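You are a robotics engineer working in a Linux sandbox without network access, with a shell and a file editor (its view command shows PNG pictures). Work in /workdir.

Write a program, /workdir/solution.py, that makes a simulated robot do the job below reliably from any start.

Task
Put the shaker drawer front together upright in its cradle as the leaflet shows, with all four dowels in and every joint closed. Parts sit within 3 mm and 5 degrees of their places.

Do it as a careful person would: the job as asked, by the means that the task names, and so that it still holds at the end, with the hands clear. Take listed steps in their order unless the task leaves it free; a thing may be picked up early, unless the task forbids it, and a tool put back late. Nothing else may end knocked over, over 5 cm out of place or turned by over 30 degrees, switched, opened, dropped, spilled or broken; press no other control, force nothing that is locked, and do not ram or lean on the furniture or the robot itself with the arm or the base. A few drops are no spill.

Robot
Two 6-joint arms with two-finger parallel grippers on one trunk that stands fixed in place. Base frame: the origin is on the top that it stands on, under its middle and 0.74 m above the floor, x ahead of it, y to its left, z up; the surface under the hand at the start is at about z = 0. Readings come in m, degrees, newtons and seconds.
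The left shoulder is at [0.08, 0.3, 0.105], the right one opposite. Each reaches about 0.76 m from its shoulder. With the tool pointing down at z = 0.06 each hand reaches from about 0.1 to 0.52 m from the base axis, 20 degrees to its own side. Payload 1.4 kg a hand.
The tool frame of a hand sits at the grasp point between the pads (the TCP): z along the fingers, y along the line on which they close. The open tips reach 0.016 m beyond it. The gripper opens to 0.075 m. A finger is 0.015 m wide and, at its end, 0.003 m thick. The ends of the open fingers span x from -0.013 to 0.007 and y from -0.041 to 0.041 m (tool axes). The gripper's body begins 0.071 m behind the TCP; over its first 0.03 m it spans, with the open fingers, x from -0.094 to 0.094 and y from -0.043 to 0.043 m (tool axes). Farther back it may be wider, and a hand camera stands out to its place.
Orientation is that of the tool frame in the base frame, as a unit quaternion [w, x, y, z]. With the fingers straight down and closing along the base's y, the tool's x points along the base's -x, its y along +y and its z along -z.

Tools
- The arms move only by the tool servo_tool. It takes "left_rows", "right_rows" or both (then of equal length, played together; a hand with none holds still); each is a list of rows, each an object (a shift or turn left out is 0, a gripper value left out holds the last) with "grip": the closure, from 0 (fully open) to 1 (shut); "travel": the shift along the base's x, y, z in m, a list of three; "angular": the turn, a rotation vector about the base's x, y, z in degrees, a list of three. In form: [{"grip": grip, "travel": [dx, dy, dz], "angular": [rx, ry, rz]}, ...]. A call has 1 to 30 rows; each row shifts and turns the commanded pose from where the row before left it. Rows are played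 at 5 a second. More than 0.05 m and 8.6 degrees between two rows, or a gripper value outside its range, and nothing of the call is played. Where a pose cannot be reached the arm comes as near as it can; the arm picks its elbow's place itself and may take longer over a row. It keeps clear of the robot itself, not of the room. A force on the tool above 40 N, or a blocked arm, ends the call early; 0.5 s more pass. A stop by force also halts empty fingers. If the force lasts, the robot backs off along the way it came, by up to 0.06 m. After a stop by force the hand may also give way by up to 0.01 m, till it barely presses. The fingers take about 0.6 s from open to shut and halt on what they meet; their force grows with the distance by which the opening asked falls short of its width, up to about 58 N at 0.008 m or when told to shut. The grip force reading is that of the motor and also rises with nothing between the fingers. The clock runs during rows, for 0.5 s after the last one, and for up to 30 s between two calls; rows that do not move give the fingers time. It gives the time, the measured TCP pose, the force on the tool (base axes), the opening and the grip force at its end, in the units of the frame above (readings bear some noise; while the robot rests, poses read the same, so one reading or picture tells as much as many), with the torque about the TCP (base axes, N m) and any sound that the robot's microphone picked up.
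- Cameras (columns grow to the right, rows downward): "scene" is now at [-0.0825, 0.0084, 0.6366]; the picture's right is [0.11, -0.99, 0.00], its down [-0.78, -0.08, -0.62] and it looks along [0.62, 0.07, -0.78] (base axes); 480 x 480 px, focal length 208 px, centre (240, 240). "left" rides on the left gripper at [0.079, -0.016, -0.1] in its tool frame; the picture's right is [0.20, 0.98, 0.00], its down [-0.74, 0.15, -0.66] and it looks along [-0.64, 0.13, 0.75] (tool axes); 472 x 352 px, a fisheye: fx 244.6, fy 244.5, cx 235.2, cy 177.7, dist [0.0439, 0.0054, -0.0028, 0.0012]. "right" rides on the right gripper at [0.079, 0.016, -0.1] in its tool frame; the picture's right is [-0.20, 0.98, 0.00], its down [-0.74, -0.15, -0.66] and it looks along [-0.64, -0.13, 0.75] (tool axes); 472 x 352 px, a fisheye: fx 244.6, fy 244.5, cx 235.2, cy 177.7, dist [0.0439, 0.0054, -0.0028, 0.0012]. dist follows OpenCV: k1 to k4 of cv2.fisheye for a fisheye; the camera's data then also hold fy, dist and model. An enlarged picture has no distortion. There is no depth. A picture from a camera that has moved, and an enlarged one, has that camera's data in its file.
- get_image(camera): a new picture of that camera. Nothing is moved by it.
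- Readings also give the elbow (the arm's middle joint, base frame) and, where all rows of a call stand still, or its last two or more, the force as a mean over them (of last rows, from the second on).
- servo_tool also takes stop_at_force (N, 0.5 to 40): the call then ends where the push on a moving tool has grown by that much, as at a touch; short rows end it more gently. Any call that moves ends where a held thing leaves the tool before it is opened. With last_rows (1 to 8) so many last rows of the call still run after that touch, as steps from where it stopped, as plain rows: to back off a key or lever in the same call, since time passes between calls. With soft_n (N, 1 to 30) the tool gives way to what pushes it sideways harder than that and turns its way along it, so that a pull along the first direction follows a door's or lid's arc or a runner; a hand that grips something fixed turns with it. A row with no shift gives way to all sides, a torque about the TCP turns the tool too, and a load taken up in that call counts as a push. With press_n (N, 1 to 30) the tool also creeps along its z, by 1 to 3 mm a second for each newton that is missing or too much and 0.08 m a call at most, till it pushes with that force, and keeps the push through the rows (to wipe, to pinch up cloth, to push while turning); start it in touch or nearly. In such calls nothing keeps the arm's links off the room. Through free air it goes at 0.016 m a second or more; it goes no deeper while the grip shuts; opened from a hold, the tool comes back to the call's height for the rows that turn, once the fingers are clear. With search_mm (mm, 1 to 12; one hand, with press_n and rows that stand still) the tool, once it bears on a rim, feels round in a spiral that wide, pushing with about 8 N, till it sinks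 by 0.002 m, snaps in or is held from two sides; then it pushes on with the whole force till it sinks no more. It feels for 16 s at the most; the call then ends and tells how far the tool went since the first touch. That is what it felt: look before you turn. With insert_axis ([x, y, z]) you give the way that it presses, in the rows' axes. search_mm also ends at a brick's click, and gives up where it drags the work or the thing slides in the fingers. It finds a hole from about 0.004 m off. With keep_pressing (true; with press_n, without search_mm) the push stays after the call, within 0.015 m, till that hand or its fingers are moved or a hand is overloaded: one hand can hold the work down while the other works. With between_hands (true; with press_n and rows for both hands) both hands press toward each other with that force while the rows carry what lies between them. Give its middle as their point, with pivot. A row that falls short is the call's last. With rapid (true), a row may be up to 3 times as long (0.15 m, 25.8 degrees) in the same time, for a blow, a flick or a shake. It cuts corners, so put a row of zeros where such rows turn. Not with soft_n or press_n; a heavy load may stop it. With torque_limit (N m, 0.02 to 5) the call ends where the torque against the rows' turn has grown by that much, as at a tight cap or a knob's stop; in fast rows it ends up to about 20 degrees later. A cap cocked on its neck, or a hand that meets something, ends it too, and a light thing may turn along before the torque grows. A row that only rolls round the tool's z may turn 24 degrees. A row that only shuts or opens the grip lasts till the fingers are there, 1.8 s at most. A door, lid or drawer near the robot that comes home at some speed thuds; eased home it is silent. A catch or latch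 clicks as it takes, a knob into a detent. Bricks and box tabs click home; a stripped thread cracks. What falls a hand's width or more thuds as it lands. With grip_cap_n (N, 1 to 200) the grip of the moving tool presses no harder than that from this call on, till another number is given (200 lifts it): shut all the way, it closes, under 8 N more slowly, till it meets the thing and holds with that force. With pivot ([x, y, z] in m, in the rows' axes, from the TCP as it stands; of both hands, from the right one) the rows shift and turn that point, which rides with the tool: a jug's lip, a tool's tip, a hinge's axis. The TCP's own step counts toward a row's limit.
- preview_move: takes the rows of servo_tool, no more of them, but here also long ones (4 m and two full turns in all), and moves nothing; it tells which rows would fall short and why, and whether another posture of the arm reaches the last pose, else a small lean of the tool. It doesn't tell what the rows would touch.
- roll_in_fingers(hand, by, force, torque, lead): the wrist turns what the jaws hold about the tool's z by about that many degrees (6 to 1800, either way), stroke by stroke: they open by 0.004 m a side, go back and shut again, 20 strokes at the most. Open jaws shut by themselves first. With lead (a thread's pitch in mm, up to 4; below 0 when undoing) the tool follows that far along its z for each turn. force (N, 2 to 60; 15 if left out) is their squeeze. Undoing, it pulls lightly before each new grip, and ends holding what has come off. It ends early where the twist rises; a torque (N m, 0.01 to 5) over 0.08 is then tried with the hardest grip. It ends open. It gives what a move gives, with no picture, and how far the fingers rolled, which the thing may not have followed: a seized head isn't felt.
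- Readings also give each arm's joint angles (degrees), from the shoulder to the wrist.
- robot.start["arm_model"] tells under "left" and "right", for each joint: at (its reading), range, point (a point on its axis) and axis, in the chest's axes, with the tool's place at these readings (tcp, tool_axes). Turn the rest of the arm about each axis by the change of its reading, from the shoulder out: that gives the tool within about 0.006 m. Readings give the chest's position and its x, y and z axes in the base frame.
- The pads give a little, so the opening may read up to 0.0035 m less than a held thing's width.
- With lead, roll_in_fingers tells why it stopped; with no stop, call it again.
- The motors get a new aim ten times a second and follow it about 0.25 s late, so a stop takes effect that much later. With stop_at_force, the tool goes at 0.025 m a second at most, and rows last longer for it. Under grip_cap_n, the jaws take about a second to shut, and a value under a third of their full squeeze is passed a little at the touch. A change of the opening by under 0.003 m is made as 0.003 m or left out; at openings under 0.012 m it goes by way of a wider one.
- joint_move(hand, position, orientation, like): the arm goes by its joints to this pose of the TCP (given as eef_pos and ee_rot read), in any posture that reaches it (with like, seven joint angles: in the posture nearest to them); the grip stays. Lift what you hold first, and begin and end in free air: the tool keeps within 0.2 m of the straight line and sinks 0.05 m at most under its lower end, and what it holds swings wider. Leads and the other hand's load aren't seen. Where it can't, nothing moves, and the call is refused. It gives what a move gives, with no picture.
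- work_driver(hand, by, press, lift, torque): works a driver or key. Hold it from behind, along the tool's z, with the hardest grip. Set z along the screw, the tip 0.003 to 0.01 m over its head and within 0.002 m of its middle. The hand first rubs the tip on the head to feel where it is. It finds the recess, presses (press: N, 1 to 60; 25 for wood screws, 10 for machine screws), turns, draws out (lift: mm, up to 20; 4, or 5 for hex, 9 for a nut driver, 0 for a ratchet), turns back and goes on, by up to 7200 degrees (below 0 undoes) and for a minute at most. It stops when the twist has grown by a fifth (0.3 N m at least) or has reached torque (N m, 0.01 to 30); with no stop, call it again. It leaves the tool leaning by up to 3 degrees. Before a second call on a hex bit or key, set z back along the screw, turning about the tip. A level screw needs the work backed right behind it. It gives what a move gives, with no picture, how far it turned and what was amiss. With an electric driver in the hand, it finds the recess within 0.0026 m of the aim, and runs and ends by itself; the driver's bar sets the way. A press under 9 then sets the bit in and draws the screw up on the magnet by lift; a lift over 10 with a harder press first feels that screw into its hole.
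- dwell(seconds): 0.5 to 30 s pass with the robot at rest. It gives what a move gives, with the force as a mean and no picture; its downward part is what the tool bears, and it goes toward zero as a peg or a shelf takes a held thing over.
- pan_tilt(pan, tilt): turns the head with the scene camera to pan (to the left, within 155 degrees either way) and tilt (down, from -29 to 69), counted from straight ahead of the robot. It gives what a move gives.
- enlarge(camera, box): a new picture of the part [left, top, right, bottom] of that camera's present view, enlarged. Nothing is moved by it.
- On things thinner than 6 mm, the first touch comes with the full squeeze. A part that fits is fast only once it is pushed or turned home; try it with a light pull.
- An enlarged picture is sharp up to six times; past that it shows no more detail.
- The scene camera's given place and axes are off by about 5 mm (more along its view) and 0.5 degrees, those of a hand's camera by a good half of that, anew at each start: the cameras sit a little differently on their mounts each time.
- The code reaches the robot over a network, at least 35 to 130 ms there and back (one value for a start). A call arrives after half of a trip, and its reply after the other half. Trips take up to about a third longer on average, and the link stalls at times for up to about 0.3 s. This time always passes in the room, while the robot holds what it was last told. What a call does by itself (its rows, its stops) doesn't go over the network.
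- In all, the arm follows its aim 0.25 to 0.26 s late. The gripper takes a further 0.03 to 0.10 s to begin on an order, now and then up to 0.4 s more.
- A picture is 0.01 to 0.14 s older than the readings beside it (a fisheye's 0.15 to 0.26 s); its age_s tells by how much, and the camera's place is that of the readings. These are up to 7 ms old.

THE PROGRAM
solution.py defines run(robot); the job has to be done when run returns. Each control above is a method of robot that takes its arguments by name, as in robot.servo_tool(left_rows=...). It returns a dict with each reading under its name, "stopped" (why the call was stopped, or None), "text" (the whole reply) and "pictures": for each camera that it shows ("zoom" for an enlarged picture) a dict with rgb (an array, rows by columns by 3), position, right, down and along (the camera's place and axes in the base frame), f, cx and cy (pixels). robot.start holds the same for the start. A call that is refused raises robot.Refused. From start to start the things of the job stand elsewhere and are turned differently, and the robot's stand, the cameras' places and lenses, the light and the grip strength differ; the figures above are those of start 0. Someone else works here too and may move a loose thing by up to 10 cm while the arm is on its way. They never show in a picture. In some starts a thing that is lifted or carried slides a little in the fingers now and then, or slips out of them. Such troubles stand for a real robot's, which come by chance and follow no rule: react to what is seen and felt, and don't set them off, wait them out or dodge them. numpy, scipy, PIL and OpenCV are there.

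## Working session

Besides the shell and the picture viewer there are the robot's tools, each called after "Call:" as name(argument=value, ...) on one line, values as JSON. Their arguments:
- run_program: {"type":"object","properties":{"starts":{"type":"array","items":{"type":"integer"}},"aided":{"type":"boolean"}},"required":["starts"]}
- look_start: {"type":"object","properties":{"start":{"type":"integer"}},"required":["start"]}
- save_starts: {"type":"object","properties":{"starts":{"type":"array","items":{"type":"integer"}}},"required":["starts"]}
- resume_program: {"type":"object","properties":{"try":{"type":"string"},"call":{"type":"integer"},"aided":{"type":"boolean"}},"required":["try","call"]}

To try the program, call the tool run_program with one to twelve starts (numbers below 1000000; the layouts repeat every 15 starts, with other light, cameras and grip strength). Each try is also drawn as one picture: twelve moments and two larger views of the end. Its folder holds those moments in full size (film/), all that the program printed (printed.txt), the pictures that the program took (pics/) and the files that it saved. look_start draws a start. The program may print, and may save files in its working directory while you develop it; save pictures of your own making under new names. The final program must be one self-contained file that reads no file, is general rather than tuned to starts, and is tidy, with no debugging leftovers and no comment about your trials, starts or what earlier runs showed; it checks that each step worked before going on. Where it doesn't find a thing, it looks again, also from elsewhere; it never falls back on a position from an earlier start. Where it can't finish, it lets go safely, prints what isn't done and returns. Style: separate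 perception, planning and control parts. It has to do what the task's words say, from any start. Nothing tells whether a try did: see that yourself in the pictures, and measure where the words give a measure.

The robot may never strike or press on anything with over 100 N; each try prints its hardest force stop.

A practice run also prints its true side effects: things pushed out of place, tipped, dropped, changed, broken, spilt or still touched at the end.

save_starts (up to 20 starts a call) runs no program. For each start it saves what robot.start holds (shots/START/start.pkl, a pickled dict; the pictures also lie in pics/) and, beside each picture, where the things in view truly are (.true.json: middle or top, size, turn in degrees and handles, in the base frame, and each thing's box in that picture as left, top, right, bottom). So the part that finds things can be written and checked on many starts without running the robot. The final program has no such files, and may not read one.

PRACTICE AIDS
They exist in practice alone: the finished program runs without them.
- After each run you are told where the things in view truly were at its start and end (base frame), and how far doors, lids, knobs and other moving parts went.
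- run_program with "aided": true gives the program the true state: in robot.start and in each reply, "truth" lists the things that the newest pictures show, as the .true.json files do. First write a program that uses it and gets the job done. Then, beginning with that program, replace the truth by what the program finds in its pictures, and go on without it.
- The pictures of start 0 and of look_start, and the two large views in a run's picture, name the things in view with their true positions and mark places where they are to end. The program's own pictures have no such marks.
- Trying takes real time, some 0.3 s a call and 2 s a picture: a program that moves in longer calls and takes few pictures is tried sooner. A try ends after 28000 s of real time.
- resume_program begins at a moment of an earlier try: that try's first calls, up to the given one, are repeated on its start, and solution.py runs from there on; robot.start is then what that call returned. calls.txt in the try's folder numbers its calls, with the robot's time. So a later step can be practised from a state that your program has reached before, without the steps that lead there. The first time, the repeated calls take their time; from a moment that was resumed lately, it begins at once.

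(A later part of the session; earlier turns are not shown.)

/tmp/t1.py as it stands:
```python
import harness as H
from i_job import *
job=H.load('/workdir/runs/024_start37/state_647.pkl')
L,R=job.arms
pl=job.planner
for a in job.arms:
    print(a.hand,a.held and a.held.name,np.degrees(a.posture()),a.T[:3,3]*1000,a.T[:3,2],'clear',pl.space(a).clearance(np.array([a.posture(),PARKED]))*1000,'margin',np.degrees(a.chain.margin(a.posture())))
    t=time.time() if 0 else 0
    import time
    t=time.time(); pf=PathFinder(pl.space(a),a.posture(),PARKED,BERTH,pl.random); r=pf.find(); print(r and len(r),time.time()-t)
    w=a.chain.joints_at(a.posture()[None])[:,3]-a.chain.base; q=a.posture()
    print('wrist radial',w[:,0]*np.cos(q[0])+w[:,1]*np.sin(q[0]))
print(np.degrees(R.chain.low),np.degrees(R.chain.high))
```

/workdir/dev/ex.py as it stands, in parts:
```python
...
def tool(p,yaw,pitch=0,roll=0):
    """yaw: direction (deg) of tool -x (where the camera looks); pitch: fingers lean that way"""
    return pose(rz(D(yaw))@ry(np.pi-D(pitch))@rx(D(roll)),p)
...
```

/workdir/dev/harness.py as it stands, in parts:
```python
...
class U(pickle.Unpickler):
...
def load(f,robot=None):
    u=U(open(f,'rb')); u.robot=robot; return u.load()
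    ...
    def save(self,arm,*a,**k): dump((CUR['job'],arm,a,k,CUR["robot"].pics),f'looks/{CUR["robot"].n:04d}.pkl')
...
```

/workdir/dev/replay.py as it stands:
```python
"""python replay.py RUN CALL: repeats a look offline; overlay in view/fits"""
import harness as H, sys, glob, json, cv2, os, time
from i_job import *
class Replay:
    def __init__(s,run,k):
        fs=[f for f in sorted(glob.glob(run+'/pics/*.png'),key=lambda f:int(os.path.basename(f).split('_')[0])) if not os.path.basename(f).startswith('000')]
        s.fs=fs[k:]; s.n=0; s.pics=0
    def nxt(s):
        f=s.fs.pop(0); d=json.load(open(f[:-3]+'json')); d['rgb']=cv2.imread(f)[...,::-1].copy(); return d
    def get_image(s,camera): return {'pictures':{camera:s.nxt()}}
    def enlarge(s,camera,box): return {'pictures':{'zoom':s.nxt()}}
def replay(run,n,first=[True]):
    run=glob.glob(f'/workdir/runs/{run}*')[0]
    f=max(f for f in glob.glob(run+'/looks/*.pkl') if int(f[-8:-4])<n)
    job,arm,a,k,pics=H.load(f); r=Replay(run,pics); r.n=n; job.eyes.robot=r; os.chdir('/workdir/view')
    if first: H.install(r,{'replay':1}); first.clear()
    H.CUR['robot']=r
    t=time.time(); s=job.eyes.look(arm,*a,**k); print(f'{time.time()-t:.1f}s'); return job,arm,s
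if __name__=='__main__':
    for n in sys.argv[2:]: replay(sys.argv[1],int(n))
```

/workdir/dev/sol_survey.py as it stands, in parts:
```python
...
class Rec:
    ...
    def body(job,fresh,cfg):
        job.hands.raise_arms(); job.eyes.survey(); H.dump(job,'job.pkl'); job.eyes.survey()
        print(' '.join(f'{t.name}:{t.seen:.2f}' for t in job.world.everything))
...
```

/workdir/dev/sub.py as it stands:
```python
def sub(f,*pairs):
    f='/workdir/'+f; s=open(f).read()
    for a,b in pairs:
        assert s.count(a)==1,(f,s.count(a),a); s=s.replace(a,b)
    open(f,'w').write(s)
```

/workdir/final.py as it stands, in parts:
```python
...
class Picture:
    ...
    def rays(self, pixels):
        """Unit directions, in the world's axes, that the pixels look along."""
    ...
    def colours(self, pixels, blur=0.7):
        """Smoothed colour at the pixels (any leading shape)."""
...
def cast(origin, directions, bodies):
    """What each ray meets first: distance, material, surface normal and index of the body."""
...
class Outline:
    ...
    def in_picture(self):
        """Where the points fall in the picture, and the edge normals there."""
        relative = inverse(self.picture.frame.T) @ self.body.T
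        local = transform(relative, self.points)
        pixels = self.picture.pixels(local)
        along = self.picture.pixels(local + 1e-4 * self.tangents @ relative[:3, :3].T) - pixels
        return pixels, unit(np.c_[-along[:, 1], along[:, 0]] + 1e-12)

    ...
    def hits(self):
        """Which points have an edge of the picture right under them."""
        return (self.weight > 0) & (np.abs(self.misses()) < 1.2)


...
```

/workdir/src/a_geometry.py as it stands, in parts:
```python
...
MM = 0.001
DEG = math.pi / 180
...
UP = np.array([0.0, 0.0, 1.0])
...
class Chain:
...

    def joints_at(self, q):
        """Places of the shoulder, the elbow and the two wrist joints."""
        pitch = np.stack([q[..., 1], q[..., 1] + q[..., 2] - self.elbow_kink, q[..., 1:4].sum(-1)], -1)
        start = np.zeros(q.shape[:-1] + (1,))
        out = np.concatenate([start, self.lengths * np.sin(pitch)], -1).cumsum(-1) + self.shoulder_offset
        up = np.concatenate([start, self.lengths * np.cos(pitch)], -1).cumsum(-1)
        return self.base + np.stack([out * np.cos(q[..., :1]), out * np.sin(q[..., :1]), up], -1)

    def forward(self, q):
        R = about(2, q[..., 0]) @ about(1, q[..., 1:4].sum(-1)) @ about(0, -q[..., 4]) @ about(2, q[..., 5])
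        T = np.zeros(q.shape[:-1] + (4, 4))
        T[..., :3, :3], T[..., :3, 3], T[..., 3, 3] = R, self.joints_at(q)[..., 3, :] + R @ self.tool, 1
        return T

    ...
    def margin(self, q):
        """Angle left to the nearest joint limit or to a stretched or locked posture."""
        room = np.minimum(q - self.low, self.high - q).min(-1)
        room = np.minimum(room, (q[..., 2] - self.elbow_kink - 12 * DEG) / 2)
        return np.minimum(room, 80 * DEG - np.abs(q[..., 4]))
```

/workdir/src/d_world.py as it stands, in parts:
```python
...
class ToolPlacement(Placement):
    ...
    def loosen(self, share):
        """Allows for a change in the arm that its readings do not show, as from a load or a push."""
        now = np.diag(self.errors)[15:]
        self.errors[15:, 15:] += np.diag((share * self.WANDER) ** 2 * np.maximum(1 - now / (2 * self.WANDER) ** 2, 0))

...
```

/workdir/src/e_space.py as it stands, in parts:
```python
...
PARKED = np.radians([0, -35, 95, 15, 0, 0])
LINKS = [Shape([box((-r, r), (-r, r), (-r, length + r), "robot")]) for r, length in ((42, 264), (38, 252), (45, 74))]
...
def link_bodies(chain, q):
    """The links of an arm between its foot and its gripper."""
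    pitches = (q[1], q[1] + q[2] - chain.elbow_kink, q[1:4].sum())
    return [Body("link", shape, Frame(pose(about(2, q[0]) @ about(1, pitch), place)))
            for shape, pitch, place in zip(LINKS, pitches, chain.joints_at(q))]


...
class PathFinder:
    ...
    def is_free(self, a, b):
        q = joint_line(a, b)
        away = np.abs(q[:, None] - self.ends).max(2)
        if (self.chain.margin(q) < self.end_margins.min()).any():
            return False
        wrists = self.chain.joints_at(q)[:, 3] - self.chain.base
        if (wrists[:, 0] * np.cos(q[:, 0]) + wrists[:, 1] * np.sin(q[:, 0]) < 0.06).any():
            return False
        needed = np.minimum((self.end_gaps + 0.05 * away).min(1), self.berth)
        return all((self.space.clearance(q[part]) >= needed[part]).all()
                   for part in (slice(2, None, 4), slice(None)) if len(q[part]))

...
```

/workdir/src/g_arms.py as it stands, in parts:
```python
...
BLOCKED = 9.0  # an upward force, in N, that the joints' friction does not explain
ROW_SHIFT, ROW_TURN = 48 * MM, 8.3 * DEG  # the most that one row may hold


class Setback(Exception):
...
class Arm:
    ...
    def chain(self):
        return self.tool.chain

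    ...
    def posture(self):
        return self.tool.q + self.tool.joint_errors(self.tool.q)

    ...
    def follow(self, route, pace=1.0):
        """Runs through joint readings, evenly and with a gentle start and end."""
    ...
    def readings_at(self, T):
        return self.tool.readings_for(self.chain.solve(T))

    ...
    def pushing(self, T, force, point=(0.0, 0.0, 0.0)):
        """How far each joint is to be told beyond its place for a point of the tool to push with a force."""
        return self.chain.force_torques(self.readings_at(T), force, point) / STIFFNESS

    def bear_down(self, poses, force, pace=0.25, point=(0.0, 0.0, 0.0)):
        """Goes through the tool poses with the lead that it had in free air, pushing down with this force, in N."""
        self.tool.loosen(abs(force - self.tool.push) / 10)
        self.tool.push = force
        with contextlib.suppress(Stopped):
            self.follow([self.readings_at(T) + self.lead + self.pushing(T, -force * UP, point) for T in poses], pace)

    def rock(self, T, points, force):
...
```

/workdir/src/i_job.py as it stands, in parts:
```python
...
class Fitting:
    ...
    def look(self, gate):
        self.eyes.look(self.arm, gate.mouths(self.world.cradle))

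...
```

```bash
cd /workdir && cat > /tmp/t2.py <<'E'
import pickle, numpy as np
np.set_printoptions(precision=1,suppress=True,linewidth=200)
log,_=pickle.load(open('/workdir/runs/024_start31/log.pkl','rb'))
for n,name,kw,r in log:
    if 686<n<708 and name=='servo_tool':
        rows=kw['right_rows']
        print(n,len(rows),'sum',np.sum([x['travel'] for x in rows],0)*1000,np.sum([x['angular'] for x in rows],0),'pos',np.array(r['right_eef_pos'])*1000,r['right_joint angles'],r['right_force'],r['right_ft_torque'],r['right_grip_width'])
        if r['stopped']: print(r['text'][:900])
E
python /tmp/t2.py; python -c "
from PIL import Image
ims=[Image.open(f'runs/024_start31/fits/{n:04d}.jpg') for n in (691,695)]
W=max(i.size[0] for i in ims); H=sum(i.size[1] for i in ims)
o=Image.new('RGB',(W,H)); y=0
for i in ims: o.paste(i,(0,y)); y+=i.size[1]
o.save('/tmp/a.jpg',quality=90)"
```

```text
687 11 sum [ 0.1  0.1 -6.2] [ 0. -0. -0.] pos [383.7 226.6 202.1] [55.7, 36.9, 0.0, 58.7, 22.5, 77.5, -8.9] [1.5, 3.0, 0.2] [-0.02, -0.04, -0.04] 0.008
688 8 sum [ 0.   0.  -3.2] [ 0. -0. -0.] pos [383.5 226.2 201.8] [55.7, 36.3, 0.0, 60.1, 21.2, 77.4, -8.9] [2.0, 3.3, 1.6] [-0.02, 0.0, -0.05] 0.008
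692 23 sum [ -30.9  -51.3 -140.3] [-20.6  13.2  -1. ] pos [382.7 231.2 190.9] [55.9, 35.7, 0.0, 64.9, 15.2, 77.0, -8.3] [-1.0, -1.0, -1.2] [0.16, -0.13, 0.01] 0.008
clock: 1003.5
left_eef_pos: [0.3596, 0.301, 0.5175]
left_ee_rot: [0.799, 0.01, 0.601, 0.011]
left_force: [0.0, 0.3, 1.4]
left_mean force: [-0.04, -0.16, 0.23]
left_ft_torque: [0.02, 0.03, -0.02]
left_grip_width: 0.0342
left_gripper_force: 0.0
left_joint angles: [-0.1, -34.4, 0.0, 95.7, 12.7, 89.9, -1.7]
left_elbow: [-0.069, 0.3, 0.3231]
right_eef_pos: [0.3827, 0.2312, 0.1909]
right_ee_rot: [0.444, -0.498, 0.681, 0.3]
right_force: [-1.0, -1.0, -1.2]
right_mean force: [-0.58, 0.04, 11.36]
right_ft_torque: [0.16, -0.13, 0.01]
right_grip_width: 0.008
right_gripper_force: 54.6
right_joint angles: [55.9, 35.7, 0.0, 64.9, 15.2, 77.0, -8.3]
right_elbow: [0.158, -0.1559, 0.3189]
right joints allow a turn about the tool's z of: [120.0, -110.0]
chest position: [0.0001, -0.0, 0.1049]
chest axes: [[1.0, 0.0, 0.0], [0.0, 1.0, 0.0], [0.0, 0.0, 1.0]]
head pan, tilt: [7.4, 52.8]
stops so far: 1
stopped i
696 30 sum [ -53.1  -90.1 -177.7] [-32.3  19.8  -1.3] pos [381.9 232.2 188.7] [55.9, 36.0, 0.0, 64.7, 15.5, 76.9, -8.3] [-3.9, -4.4, -3.1] [0.0, -0.11, -0.06] 0.008
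clock: 1013.6
left_eef_pos: [0.3597, 0.301, 0.5172]
left_ee_rot: [0.798, 0.01, 0.602, 0.012]
left_force: [0.3, -1.0, -0.1]
left_mean force: [0.33, -0.15, 1.17]
left_ft_torque: [0.01, -0.04, 0.02]
left_grip_width: 0.0342
left_gripper_force: 0.1
left_joint angles: [-0.1, -34.4, 0.0, 95.7, 12.7, 89.8, -1.8]
left_elbow: [-0.069, 0.3, 0.3231]
right_eef_pos: [0.3819, 0.2322, 0.1887]
right_ee_rot: [0.442, -0.499, 0.683, 0.3]
right_force: [-3.9, -4.4, -3.1]
right_mean force: [0.79, 1.63, 20.97]
right_ft_torque: [0.0, -0.11, -0.06]
right_grip_width: 0.008
right_gripper_force: 53.7
right_joint angles: [55.9, 36.0, 0.0, 64.7, 15.5, 76.9, -8.3]
right_elbow: [0.1579, -0.1549, 0.3191]
right joints allow a turn about the tool's z of: [120.0, -110.0]
chest position: [0.0001, -0.0, 0.1049]
chest axes: [[1.0, 0.0, 0.0], [0.0, 1.0, 0.0], [0.0, 0.0, 1.0]]
head pan, tilt: [7.4, 52.8]
stops so far: 2
stopped 
700 30 sum [ -64.8 -107.7 -206.5] [-36.8  22.9  -1.3] pos [382.6 233.2 188. ] [55.7, 36.6, 0.0, 63.8, 16.0, 75.9, -8.2] [-8.7, -13.2, -5.6] [0.14, -0.13, -0.08] 0.008
clock: 1022.4
left_eef_pos: [0.3597, 0.3016, 0.5173]
left_ee_rot: [0.799, 0.009, 0.601, 0.013]
left_force: [0.0, -1.0, -0.7]
left_ft_torque: [0.03, 0.0, 0.04]
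left_grip_width: 0.0342
left_gripper_force: 0.0
left_joint angles: [-0.2, -34.4, 0.0, 95.7, 12.7, 89.8, -1.7]
left_elbow: [-0.0692, 0.2989, 0.323]
right_eef_pos: [0.3826, 0.2332, 0.188]
right_ee_rot: [0.437, -0.501, 0.681, 0.306]
right_force: [-8.7, -13.2, -5.6]
right_ft_torque: [0.14, -0.13, -0.08]
right_grip_width: 0.008
right_gripper_force: 54.2
right_joint angles: [55.7, 36.6, 0.0, 63.8, 16.0, 75.9, -8.2]
right_elbow: [0.1601, -0.154, 0.3169]
right joints allow a turn about the tool's z of: [120.0, -110.0]
chest position: [0.0001, -0.0, 0.1049]
chest axes: [[1.0, 0.0, 0.0], [0.0, 1.0, 0.0], [0.0, 0.0, 1.0]]
head pan, tilt: [7.4, 52.8]
stops so far: 3
stopped in row 30 (right hand): the arm was blocked (hand on something outside
704 7 sum [-2.4 -7.2 -5.5] [-2.5  0.2 -0.8] pos [380.9 230.8 184.9] [56.0, 36.9, 0.0, 62.6, 18.5, 77.2, -8.4] [0.7, -0.6, 0.8] [0.2, -0.01, 0.02] 0.008
705 4 sum [0. 0. 0.] [0. 0. 0.] pos [377.6 223.8 174.8] [56.0, 36.9, 0.0, 62.8, 21.2, 77.6, -8.8] [-0.6, -0.4, 1.4] [0.14, -0.03, 0.05] 0.0239
706 15 sum [ 0.3  0.5 40.2] [ 0. -0. -0.] pos [375.3 220.8 201.8] [56.1, 39.2, 0.0, 51.3, 32.5, 77.8, -8.8] [-1.9, -3.7, -1.7] [0.05, 0.03, 0.01] 0.0239
707 8 sum [ 1.7  2.1 13.8] [ 1.7 -1.2  0.2] pos [378.3 223.1 212.5] [56.0, 39.3, 0.0, 49.7, 32.4, 77.7, -9.2] [-0.3, 1.1, 0.7] [-0.03, -0.01, -0.03] 0.0239
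```

View /tmp/a.jpg

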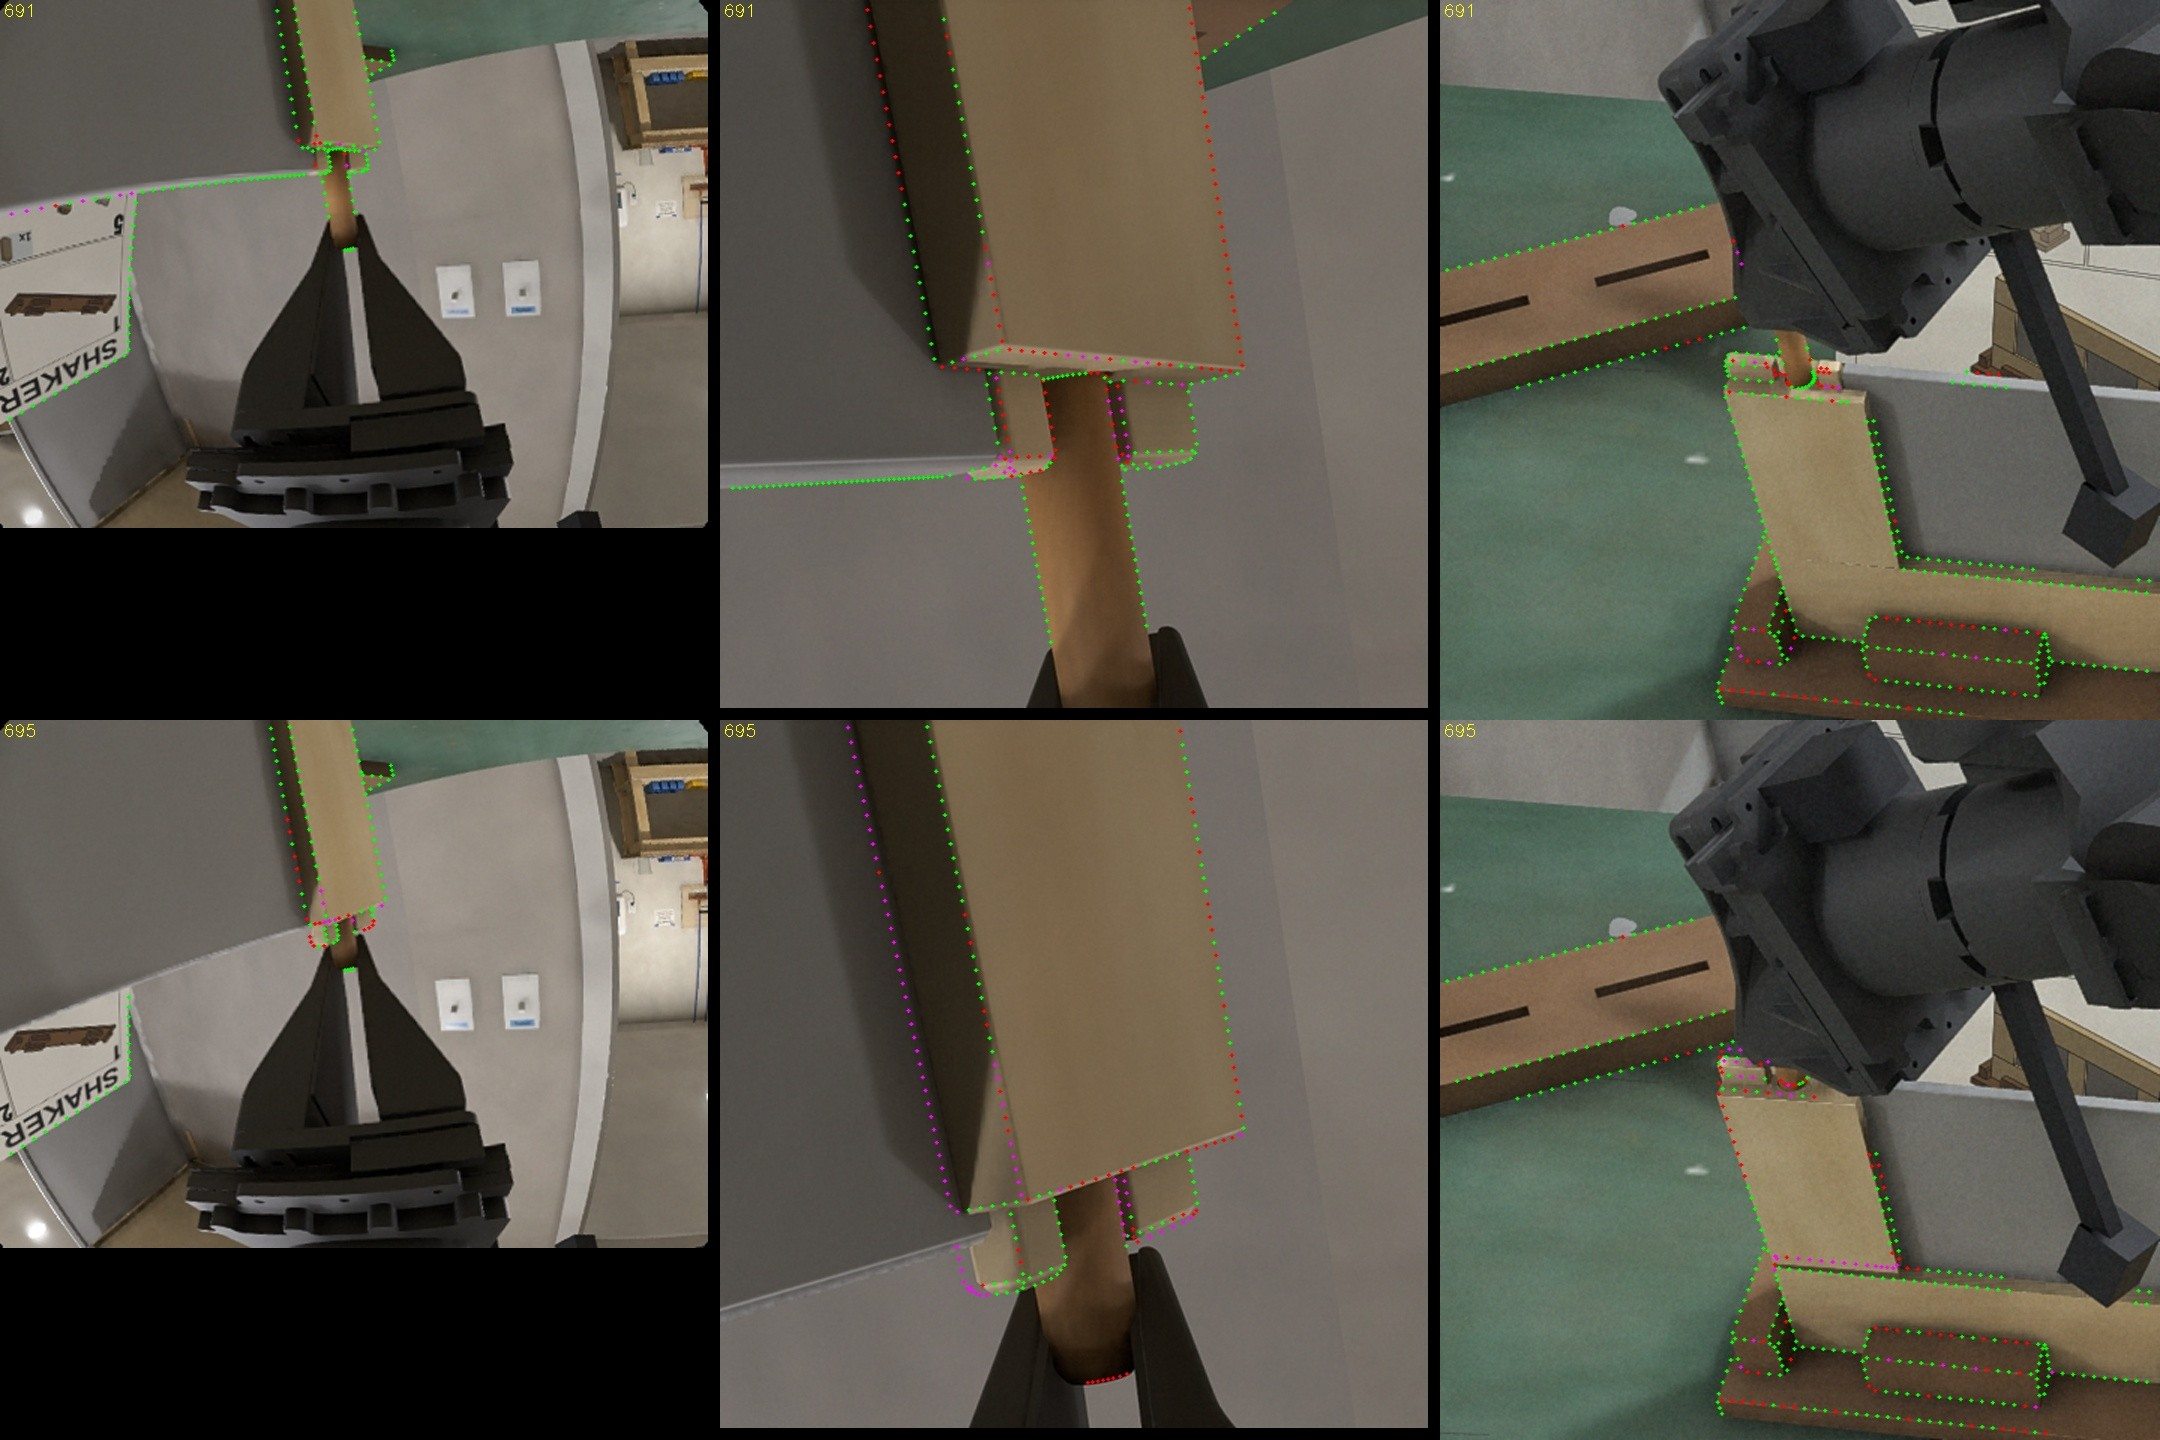

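```bash
cd /workdir && cat > /tmp/t3.py <<'E'
import pickle, numpy as np, glob
from scipy.spatial.transform import Rotation as Ro
np.set_printoptions(precision=1,suppress=True,linewidth=200)
out=[]
for f in sorted(glob.glob('/workdir/runs/0[12]*/log.pkl')):
    try: log,_=pickle.load(open(f,'rb'))
    except Exception as e: continue
    aim={}; rot={}
    for n,name,kw,r in log:
        if name!='servo_tool': continue
        for h in ('left','right'):
            if h+'_rows' not in kw: continue
            rows=kw[h+'_rows']; p=np.array(r[h+'_eef_pos']); w,x,y,z=r[h+'_ee_rot']; R=Ro.from_quat([x,y,z,w])
            if h not in aim: aim[h]=p.copy(); rot[h]=R; continue
            for row in rows:
                aim[h]=aim[h]+row.get('travel',0); rot[h]=Ro.from_rotvec(np.radians(row.get('angular',[0,0,0])))*rot[h]
            d=np.linalg.norm(aim[h]-p); a=np.degrees((rot[h]*R.inv()).magnitude())
            out.append((d*1000,a,bool(r['stopped']),f[14:28],n,len(rows),r[h+'_force'],(r['stopped'] or '')[:60]))
            if r['stopped']: aim[h]=p.copy(); rot[h]=R
out.sort(key=lambda o:-o[0])
for o in out[:40]: print('%.0f %.1f'%o[:2],*o[2:])
print()
for o in out:
    if o[2]: print('%.0f %.1f'%o[:2],*o[2:])
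E
python /tmp/t3.py; grep -o "stopped in row 23.*" -m1 -r runs/024_start31/printed.txt
```

```text
242 43.2 True 024_start31/lo 700 30 [-8.7, -13.2, -5.6] stopped in row 30 (right hand): the arm was blocked (hand on
205 37.6 True 024_start31/lo 696 30 [-3.9, -4.4, -3.1] stopped in row 30 (right hand): the arm was blocked (hand on
192 34.2 True 018_start0/log 88 13 [-2.9, -6.1, -0.6] stopped in row 13 (right hand): the arm was blocked; the com
176 39.6 True 018_start6/log 233 12 [-0.9, 0.7, 3.3] stopped in row 12 (left hand): the arm was blocked; the comm
147 26.6 True 024_start31/lo 692 23 [-1.0, -1.0, -1.2] stopped in row 23 (right hand): the arm was blocked (hand on
143 31.0 True 020_start4/log 645 25 [-1.3, 1.9, -1.5] stopped in row 6 (left hand): the force on the tool passed i
136 24.3 False 017_start0/log 121 12 [-0.3, -1.8, 15.1] 
129 22.0 False 021_start30/lo 112 23 [-1.0, -1.8, 12.9] 
126 21.2 False 018_start0/log 84 23 [-0.9, -0.5, 13.9] 
123 29.8 False 021_start20/lo 606 10 [-1.5, -0.6, 31.9] 
120 26.8 False 018_start6/log 229 12 [2.8, -0.2, 17.1] 
119 30.3 False 021_start28/lo 528 9 [-3.2, -0.7, 33.8] 
113 27.8 False 021_start20/lo 666 9 [-4.2, -2.7, 32.6] 
112 24.7 False 021_start19/lo 128 10 [0.9, 0.8, 24.6] 
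112 27.8 False 021_start24/lo 705 9 [-1.0, -1.2, 34.0] 
111 28.4 False 020_start4/log 640 7 [-1.4, 1.1, 32.3] 
110 27.9 False 021_start17/lo 534 9 [-1.8, -0.7, 32.9] 
108 28.8 False 024_start33/lo 1045 26 [1.2, 0.4, 27.1] 
106 28.6 False 024_start32/lo 935 26 [-0.7, 0.4, 27.4] 
106 22.3 False 021_start20/lo 102 10 [2.8, -1.2, 17.1] 
105 26.3 False 020_start4/log 639 7 [-1.0, 0.7, 31.7] 
101 24.8 False 021_start19/lo 708 9 [-1.0, 1.8, 31.0] 
99 21.3 False 018_start4/log 109 10 [1.5, 0.0, 15.5] 
99 24.3 False 024_start38/lo 761 24 [-1.6, -1.0, 26.9] 
99 23.5 False 020_start4/log 582 9 [-0.3, 0.3, 30.6] 
98 25.0 False 024_start38/lo 936 24 [-2.1, -2.0, 23.6] 
98 26.5 False 024_start38/lo 909 24 [-0.1, -0.4, 24.7] 
98 26.1 False 024_start40/lo 970 24 [-0.6, -0.6, 24.5] 
98 24.2 False 020_start4/log 638 7 [0.3, 1.1, 28.7] 
98 22.2 False 021_start24/lo 597 10 [0.2, -0.4, 18.2] 
98 24.2 False 021_start28/lo 524 10 [-3.2, -0.4, 26.3] 
97 25.8 False 024_start31/lo 890 24 [-0.3, 0.2, 27.5] 
97 26.2 False 024_start40/lo 1029 24 [-1.5, 0.1, 27.3] 
97 26.0 False 024_start33/lo 1022 24 [-0.4, -0.6, 25.7] 
97 26.6 False 024_start32/lo 914 24 [-0.8, 1.4, 25.5] 
97 23.3 False 021_start20/lo 602 10 [0.1, -1.0, 24.7] 
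95 24.6 False 024_start40/lo 826 24 [-2.2, -0.4, 28.8] 
93 24.1 False 021_start28/lo 596 9 [-3.7, -0.5, 31.9] 
93 22.7 False 021_start20/lo 662 9 [-1.5, -1.0, 24.9] 
91 17.9 False 016_start0/log 286 8 [-0.1, -0.5, 29.5] 

242 43.2 True 024_start31/lo 700 30 [-8.7, -13.2, -5.6] stopped in row 30 (right hand): the arm was blocked (hand on
205 37.6 True 024_start31/lo 696 30 [-3.9, -4.4, -3.1] stopped in row 30 (right hand): the arm was blocked (hand on
192 34.2 True 018_start0/log 88 13 [-2.9, -6.1, -0.6] stopped in row 13 (right hand): the arm was blocked; the com
176 39.6 True 018_start6/log 233 12 [-0.9, 0.7, 3.3] stopped in row 12 (left hand): the arm was blocked; the comm
147 26.6 True 024_start31/lo 692 23 [-1.0, -1.0, -1.2] stopped in row 23 (right hand): the arm was blocked (hand on
143 31.0 True 020_start4/log 645 25 [-1.3, 1.9, -1.5] stopped in row 6 (left hand): the force on the tool passed i
stopped in row 23 (right hand): the arm was blocked (hand on something outside); the commanded pose is now the measured one
```

```bash
cd /workdir && cp -r src bak/src_024 && cat > /tmp/e.py <<'E'
from sub import sub
sub('src/a_geometry.py',('''        """Angle left to the nearest joint limit or to a stretched or locked posture."""
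        room = np.minimum(q - self.low, self.high - q).min(-1)
        room = np.minimum(room, (q[..., 2] - self.elbow_kink - 12 * DEG) / 2)
        return np.minimum(room, 80 * DEG - np.abs(q[..., 4]))''','''        """Angle left to the nearest joint limit, or to a stretched, a locked or a leaned-back posture."""
        wrist_out = np.sin(self.pitches(q)) @ self.lengths + self.shoulder_offset
        return np.minimum.reduce([np.minimum(q - self.low, self.high - q).min(-1), 80 * DEG - np.abs(q[..., 4]),
                                  (q[..., 2] - self.elbow_kink - 12 * DEG) / 2, (wrist_out - 0.05) / 0.2])'''),
('''    def joints_at(self, q):
        """Places of the shoulder, the elbow and the two wrist joints."""
        pitch = np.stack([q[..., 1], q[..., 1] + q[..., 2] - self.elbow_kink, q[..., 1:4].sum(-1)], -1)
        start = np.zeros(q.shape[:-1] + (1,))
''','''    def pitches(self, q):
        """How far each of the three links leans out from the vertical."""
        return np.stack([q[..., 1], q[..., 1] + q[..., 2] - self.elbow_kink, q[..., 1:4].sum(-1)], -1)

    def joints_at(self, q):
        """Places of the shoulder, the elbow and the two wrist joints."""
        pitch, start = self.pitches(q), np.zeros(q.shape[:-1] + (1,))
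'''))
sub('src/e_space.py',('''    pitches = (q[1], q[1] + q[2] - chain.elbow_kink, q[1:4].sum())
''',''),('zip(LINKS, pitches, chain.joints_at(q))','zip(LINKS, chain.pitches(q), chain.joints_at(q))'),
('''        wrists = self.chain.joints_at(q)[:, 3] - self.chain.base
        if (wrists[:, 0] * np.cos(q[:, 0]) + wrists[:, 1] * np.sin(q[:, 0]) < 0.06).any():
            return False
''',''))
sub('src/g_arms.py',('''ROW_SHIFT, ROW_TURN = 48 * MM, 8.3 * DEG  # the most that one row may hold
''','''ROW_SHIFT, ROW_TURN = 48 * MM, 8.3 * DEG  # the most that one row may hold
LONGEST_LEAD = 130 * MM  # an arm that trails its command by much more is stopped as blocked, and springs back
'''),('''        """Goes through the tool poses with the lead that it had in free air, pushing down with this force, in N."""
        self.tool.loosen(abs(force - self.tool.push) / 10)
        self.tool.push = force
        with contextlib.suppress(Stopped):
            self.follow([self.readings_at(T) + self.lead + self.pushing(T, -force * UP, point) for T in poses], pace)
''','''        """Goes through the tool poses with the lead that it had in free air, pushing down with this force, in N,
        or with as much of it as the soft joints allow."""
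        for force in np.linspace(force, 0.0, 30):
            route = [self.readings_at(T) + self.lead + self.pushing(T, -force * UP, point) for T in poses]
            if np.linalg.norm((self.tool.nominal.forward(route[-1]) - self.read)[:3, 3]) < LONGEST_LEAD:
                break
        self.tool.loosen(abs(force - self.tool.push) / 10)
        self.tool.push = force
        with contextlib.suppress(Stopped):
            self.follow(route, pace)
'''))
E
PYTHONPATH=dev:$PYTHONPATH python /tmp/e.py; cat >> /tmp/t1.py <<'E'
print('parked margin',np.degrees(R.chain.margin(PARKED)))
E
PYTHONPATH=dev:$PYTHONPATH python /tmp/t1.py; cat dev/feas5.py
```

```text
left panel [-51.9  -7.9 105.5  30.1 -44.4  61.9] [239.1 -68.6 239.2] [-0.2 -0.9 -0.4] clear [40. 40.] margin 35.57805241415754
2 0.013642072677612305
wrist radial [0.3]
right None [ 78.5 -60.7 122.9  45.5 -26.4 -22.8] [ 182.  -152.8  293.6] [ 0.6  0.7 -0.3] clear [40. 40.] margin -0.26509376401173484
2 0.0072138309478759766
wrist radial [0.]
[-147.7  -88.     2.7  -88.   -87.2 -118. ] [148.  117.9 175.   87.6  88.  117.1]
parked margin 20.6871161415448
import os; os.environ['OMP_NUM_THREADS']='1'; os.environ['OPENBLAS_NUM_THREADS']='1'
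import harness as H, sys, time
from i_job import *
from feas3 import put, th
def nm(g): return f'(x{g.T[0,3]*1000:.0f} z{g.T[2,3]*1000:.0f} θ{th(g)})'
for S in sys.argv[1:]:
    job=H.migrate(H.load(f'jobs/{S}.pkl')); w=job.world; P=job.planner; t=time.time(); s=f'L{S}:'
    for k,slot in enumerate(job.slots):
        pr=P.prospects(slot)
        if slot.shape is PANEL:
            h=w.holders[1]; T=P.better_place(h,[pr]+([P.prospects(job.slots[7])] if k==6 else []))
            if T is not None:
                s+=f' SLIDE{np.round((T[:2,3]-h.T[:2,3])/MM)} {(heading(T)-heading(h.T))/DEG:.0f}°'
                s+=' '+''.join('ok' if P.repick(p,T@p.frame.relative,[h,*w.contents(h)]) else '-' for p in w.contents(h)); h.frame.move_to(T)
        o=P.pick(slot,pr)
        if o is None: s+=f' | {slot.name} NONE'; put(job,slot,P.loose_parts(slot.shape)[0]); continue
        cost,arm,part,g=o; s+=f' | {arm.hand[0]}{cost:.1f}'
        q0=arm.tool.q; sup=(part.frame,part.support); part.ride_on(arm); part.frame.relative=inverse(g.T); arm.held=part; arm.opening=g.width
        for _ in range(3):
            c=P.place_costs(arm,slot,[arm.grasp(GRASPS[slot.shape])])[0][0]
            if c<pr[arm][1]+1.5: break
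            tk=P.other(arm); t1=time.time(); m=P.meeting(arm,P.onward(pr[tk],GRASPS[slot.shape]))
            if m is None: s+=' NOMEET'; break
            p=(arm.chain.forward(m[0])@part.frame.relative)[:3,3]
            s+=f' →{tk.hand[0]}@{np.round(p/MM).astype(int)}'; arm.held=None; arm.opening=0.075; arm=tk; g=m[1]; part.ride_on(arm); part.frame.relative=inverse(g.T); arm.held=part; arm.opening=g.width
        if slot.shape is PANEL or c>4: s+=f' {c:.1f}{nm(g)}'
        arm.held=None; arm.opening=0.075; put(job,slot,part)
        if slot.shape in (DOWEL,PANEL) or k==10:
            w.things(); s+=' P'+','.join((lambda o:f'{o[0].hand[0]}{180-lean(o[1])/DEG:.0f}' if o else 'NONE')(P.pressing(transform(part.T,np.array([x,0,slot.shape.high[2]*slot.nominal[2,2]])),slot.seat.press)) for x in slot.seat.points)
    print(s,f'{time.time()-t:.0f}s',flush=True)
```

```bash
cd /workdir && cat > dev/polar.py <<'E'
import os; os.environ['OMP_NUM_THREADS']='1'; os.environ['OPENBLAS_NUM_THREADS']='1'
import harness as H, sys, glob, collections, time
from i_job import *
from replay import Replay
st=collections.defaultdict(list)
for run in sys.argv[1:]:
    run=glob.glob(f'/workdir/runs/{run}')[0]
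    for f in sorted(glob.glob(run+'/looks/*.pkl'))[3::9]:
        job,arm,a,k,pics=H.load(f)
        if arm is None: continue
        job.eyes.robot=Replay(run,pics)
        try: s=job.eyes.look(arm,*a,**k)
        except Exception as e: print(f,e); continue
        for o in s.last.outlines:
            px,n=o.in_picture(); hit=o.hits()
            if not hit.any(): continue
            px,n=o.found[hit],n[hit]
            pr=px[:,None]+np.array([-2.0,2.0])[:,None]*n[:,None]
            d,m,su,ow=cast(o.picture.frame.T[:3,3],o.picture.rays(pr.reshape(-1,2)),s.scene)
            m=m.reshape(-1,2); lev=(su[:,2]>0.6).reshape(-1,2).astype(int); c=o.picture.colours(pr).sum(2)
            for i in np.flatnonzero((m[:,0]==m[:,1])&(lev[:,0]!=lev[:,1])):
                st[run[-2:],o.body.name].append(np.log((c[i,1]+20)/(c[i,0]+20))*(lev[i,1]-lev[i,0]))
for k,v in sorted(st.items()):
    v=np.array(v); print(k,len(v),'wrong %.2f'%(v<0).mean(),np.percentile(v,[5,25,50]).round(2))
E
cd dev; (python polar.py 024_start31 024_start32 024_start33 > /tmp/a.txt & python polar.py 024_start37 024_start38 024_start40 > /tmp/b.txt; wait); cat /tmp/a.txt /tmp/b.txt
```

```text
('31', 'cradle') 1370 wrong 0.29 [-0.2 -0.1  0.3]
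('31', 'dowel') 69 wrong 0.38 [-1.2 -0.5  0.1]
('31', 'dowel holder') 31 wrong 0.00 [0.7 0.8 0.8]
('31', 'muntin') 414 wrong 0.29 [-0.4 -0.1  0.2]
('31', 'panel') 175 wrong 0.04 [0.1 0.4 0.5]
('31', 'panel holder') 65 wrong 0.28 [-0.1 -0.   0.8]
('31', 'rail') 2037 wrong 0.22 [-0.3  0.2  0.5]
('31', 'stile') 622 wrong 0.27 [-0.3 -0.1  0.2]
('31', 'stile holder') 202 wrong 0.00 [0.4 0.6 0.7]
('32', 'cradle') 1048 wrong 0.33 [-0.2 -0.1  0.3]
('32', 'dowel') 155 wrong 0.26 [-0.4 -0.1  0.3]
('32', 'dowel holder') 98 wrong 0.00 [0.3 0.4 0.7]
('32', 'muntin') 341 wrong 0.34 [-0.4 -0.2  0.2]
('32', 'panel') 263 wrong 0.24 [-0.3  0.   0.5]
('32', 'panel holder') 154 wrong 0.01 [0.2 0.6 0.8]
('32', 'rail') 1958 wrong 0.30 [-0.4 -0.2  0.5]
('32', 'stile') 806 wrong 0.27 [-0.4 -0.1  0.2]
('32', 'stile holder') 204 wrong 0.00 [0.1 0.3 0.5]
('33', 'cradle') 1113 wrong 0.28 [-0.2 -0.1  0.2]
('33', 'dowel') 109 wrong 0.44 [-0.9 -0.2  0.1]
('33', 'dowel holder') 123 wrong 0.00 [0.5 0.7 0.8]
('33', 'muntin') 215 wrong 0.10 [-0.1  0.2  0.4]
('33', 'panel') 277 wrong 0.09 [-0.3  0.5  0.5]
('33', 'panel holder') 175 wrong 0.11 [-0.1  0.6  0.7]
('33', 'rail') 1431 wrong 0.24 [-0.5  0.1  0.5]
('33', 'stile') 635 wrong 0.29 [-0.5 -0.1  0.2]
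('33', 'stile holder') 135 wrong 0.01 [0.2 0.4 0.6]
('37', 'cradle') 679 wrong 0.31 [-0.3 -0.1  0.3]
('37', 'dowel') 132 wrong 0.10 [-0.1  0.2  0.3]
('37', 'dowel holder') 134 wrong 0.00 [0.3 0.5 0.6]
('37', 'muntin') 150 wrong 0.36 [-1.4 -0.4  0.3]
('37', 'panel') 121 wrong 0.06 [-0.   0.6  0.6]
('37', 'panel holder') 112 wrong 0.02 [0.1 0.2 0.6]
('37', 'rail') 1267 wrong 0.18 [-0.9  0.3  0.7]
('37', 'stile') 155 wrong 0.07 [-0.1  0.3  0.5]
('37', 'stile holder') 33 wrong 0.00 [0.5 0.5 0.6]
('38', 'cradle') 774 wrong 0.27 [-0.2 -0.   0.3]
('38', 'dowel') 82 wrong 0.18 [-0.8  0.1  0.3]
('38', 'dowel holder') 116 wrong 0.00 [0.2 0.2 0.7]
('38', 'muntin') 308 wrong 0.28 [-0.4 -0.1  0.3]
('38', 'panel') 135 wrong 0.00 [0.3 0.4 0.4]
('38', 'panel holder') 169 wrong 0.03 [0.1 0.7 0.9]
('38', 'rail') 1457 wrong 0.30 [-0.4 -0.1  0.5]
('38', 'stile') 816 wrong 0.24 [-0.3  0.   0.2]
('38', 'stile holder') 92 wrong 0.00 [0.1 0.3 0.5]
('40', 'cradle') 1462 wrong 0.24 [-0.2  0.   0.3]
('40', 'dowel') 176 wrong 0.11 [-0.7  0.3  0.6]
('40', 'dowel holder') 173 wrong 0.00 [0.6 0.7 0.8]
('40', 'muntin') 265 wrong 0.34 [-0.5 -0.2  0.3]
('40', 'panel') 176 wrong 0.18 [-0.3  0.4  0.5]
('40', 'panel holder') 170 wrong 0.03 [0.1 0.5 0.8]
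('40', 'rail') 2315 wrong 0.25 [-0.4  0.   0.5]
('40', 'stile') 806 wrong 0.29 [-0.5 -0.1  0.2]
('40', 'stile holder') 287 wrong 0.00 [0.6 0.7 0.8]
```

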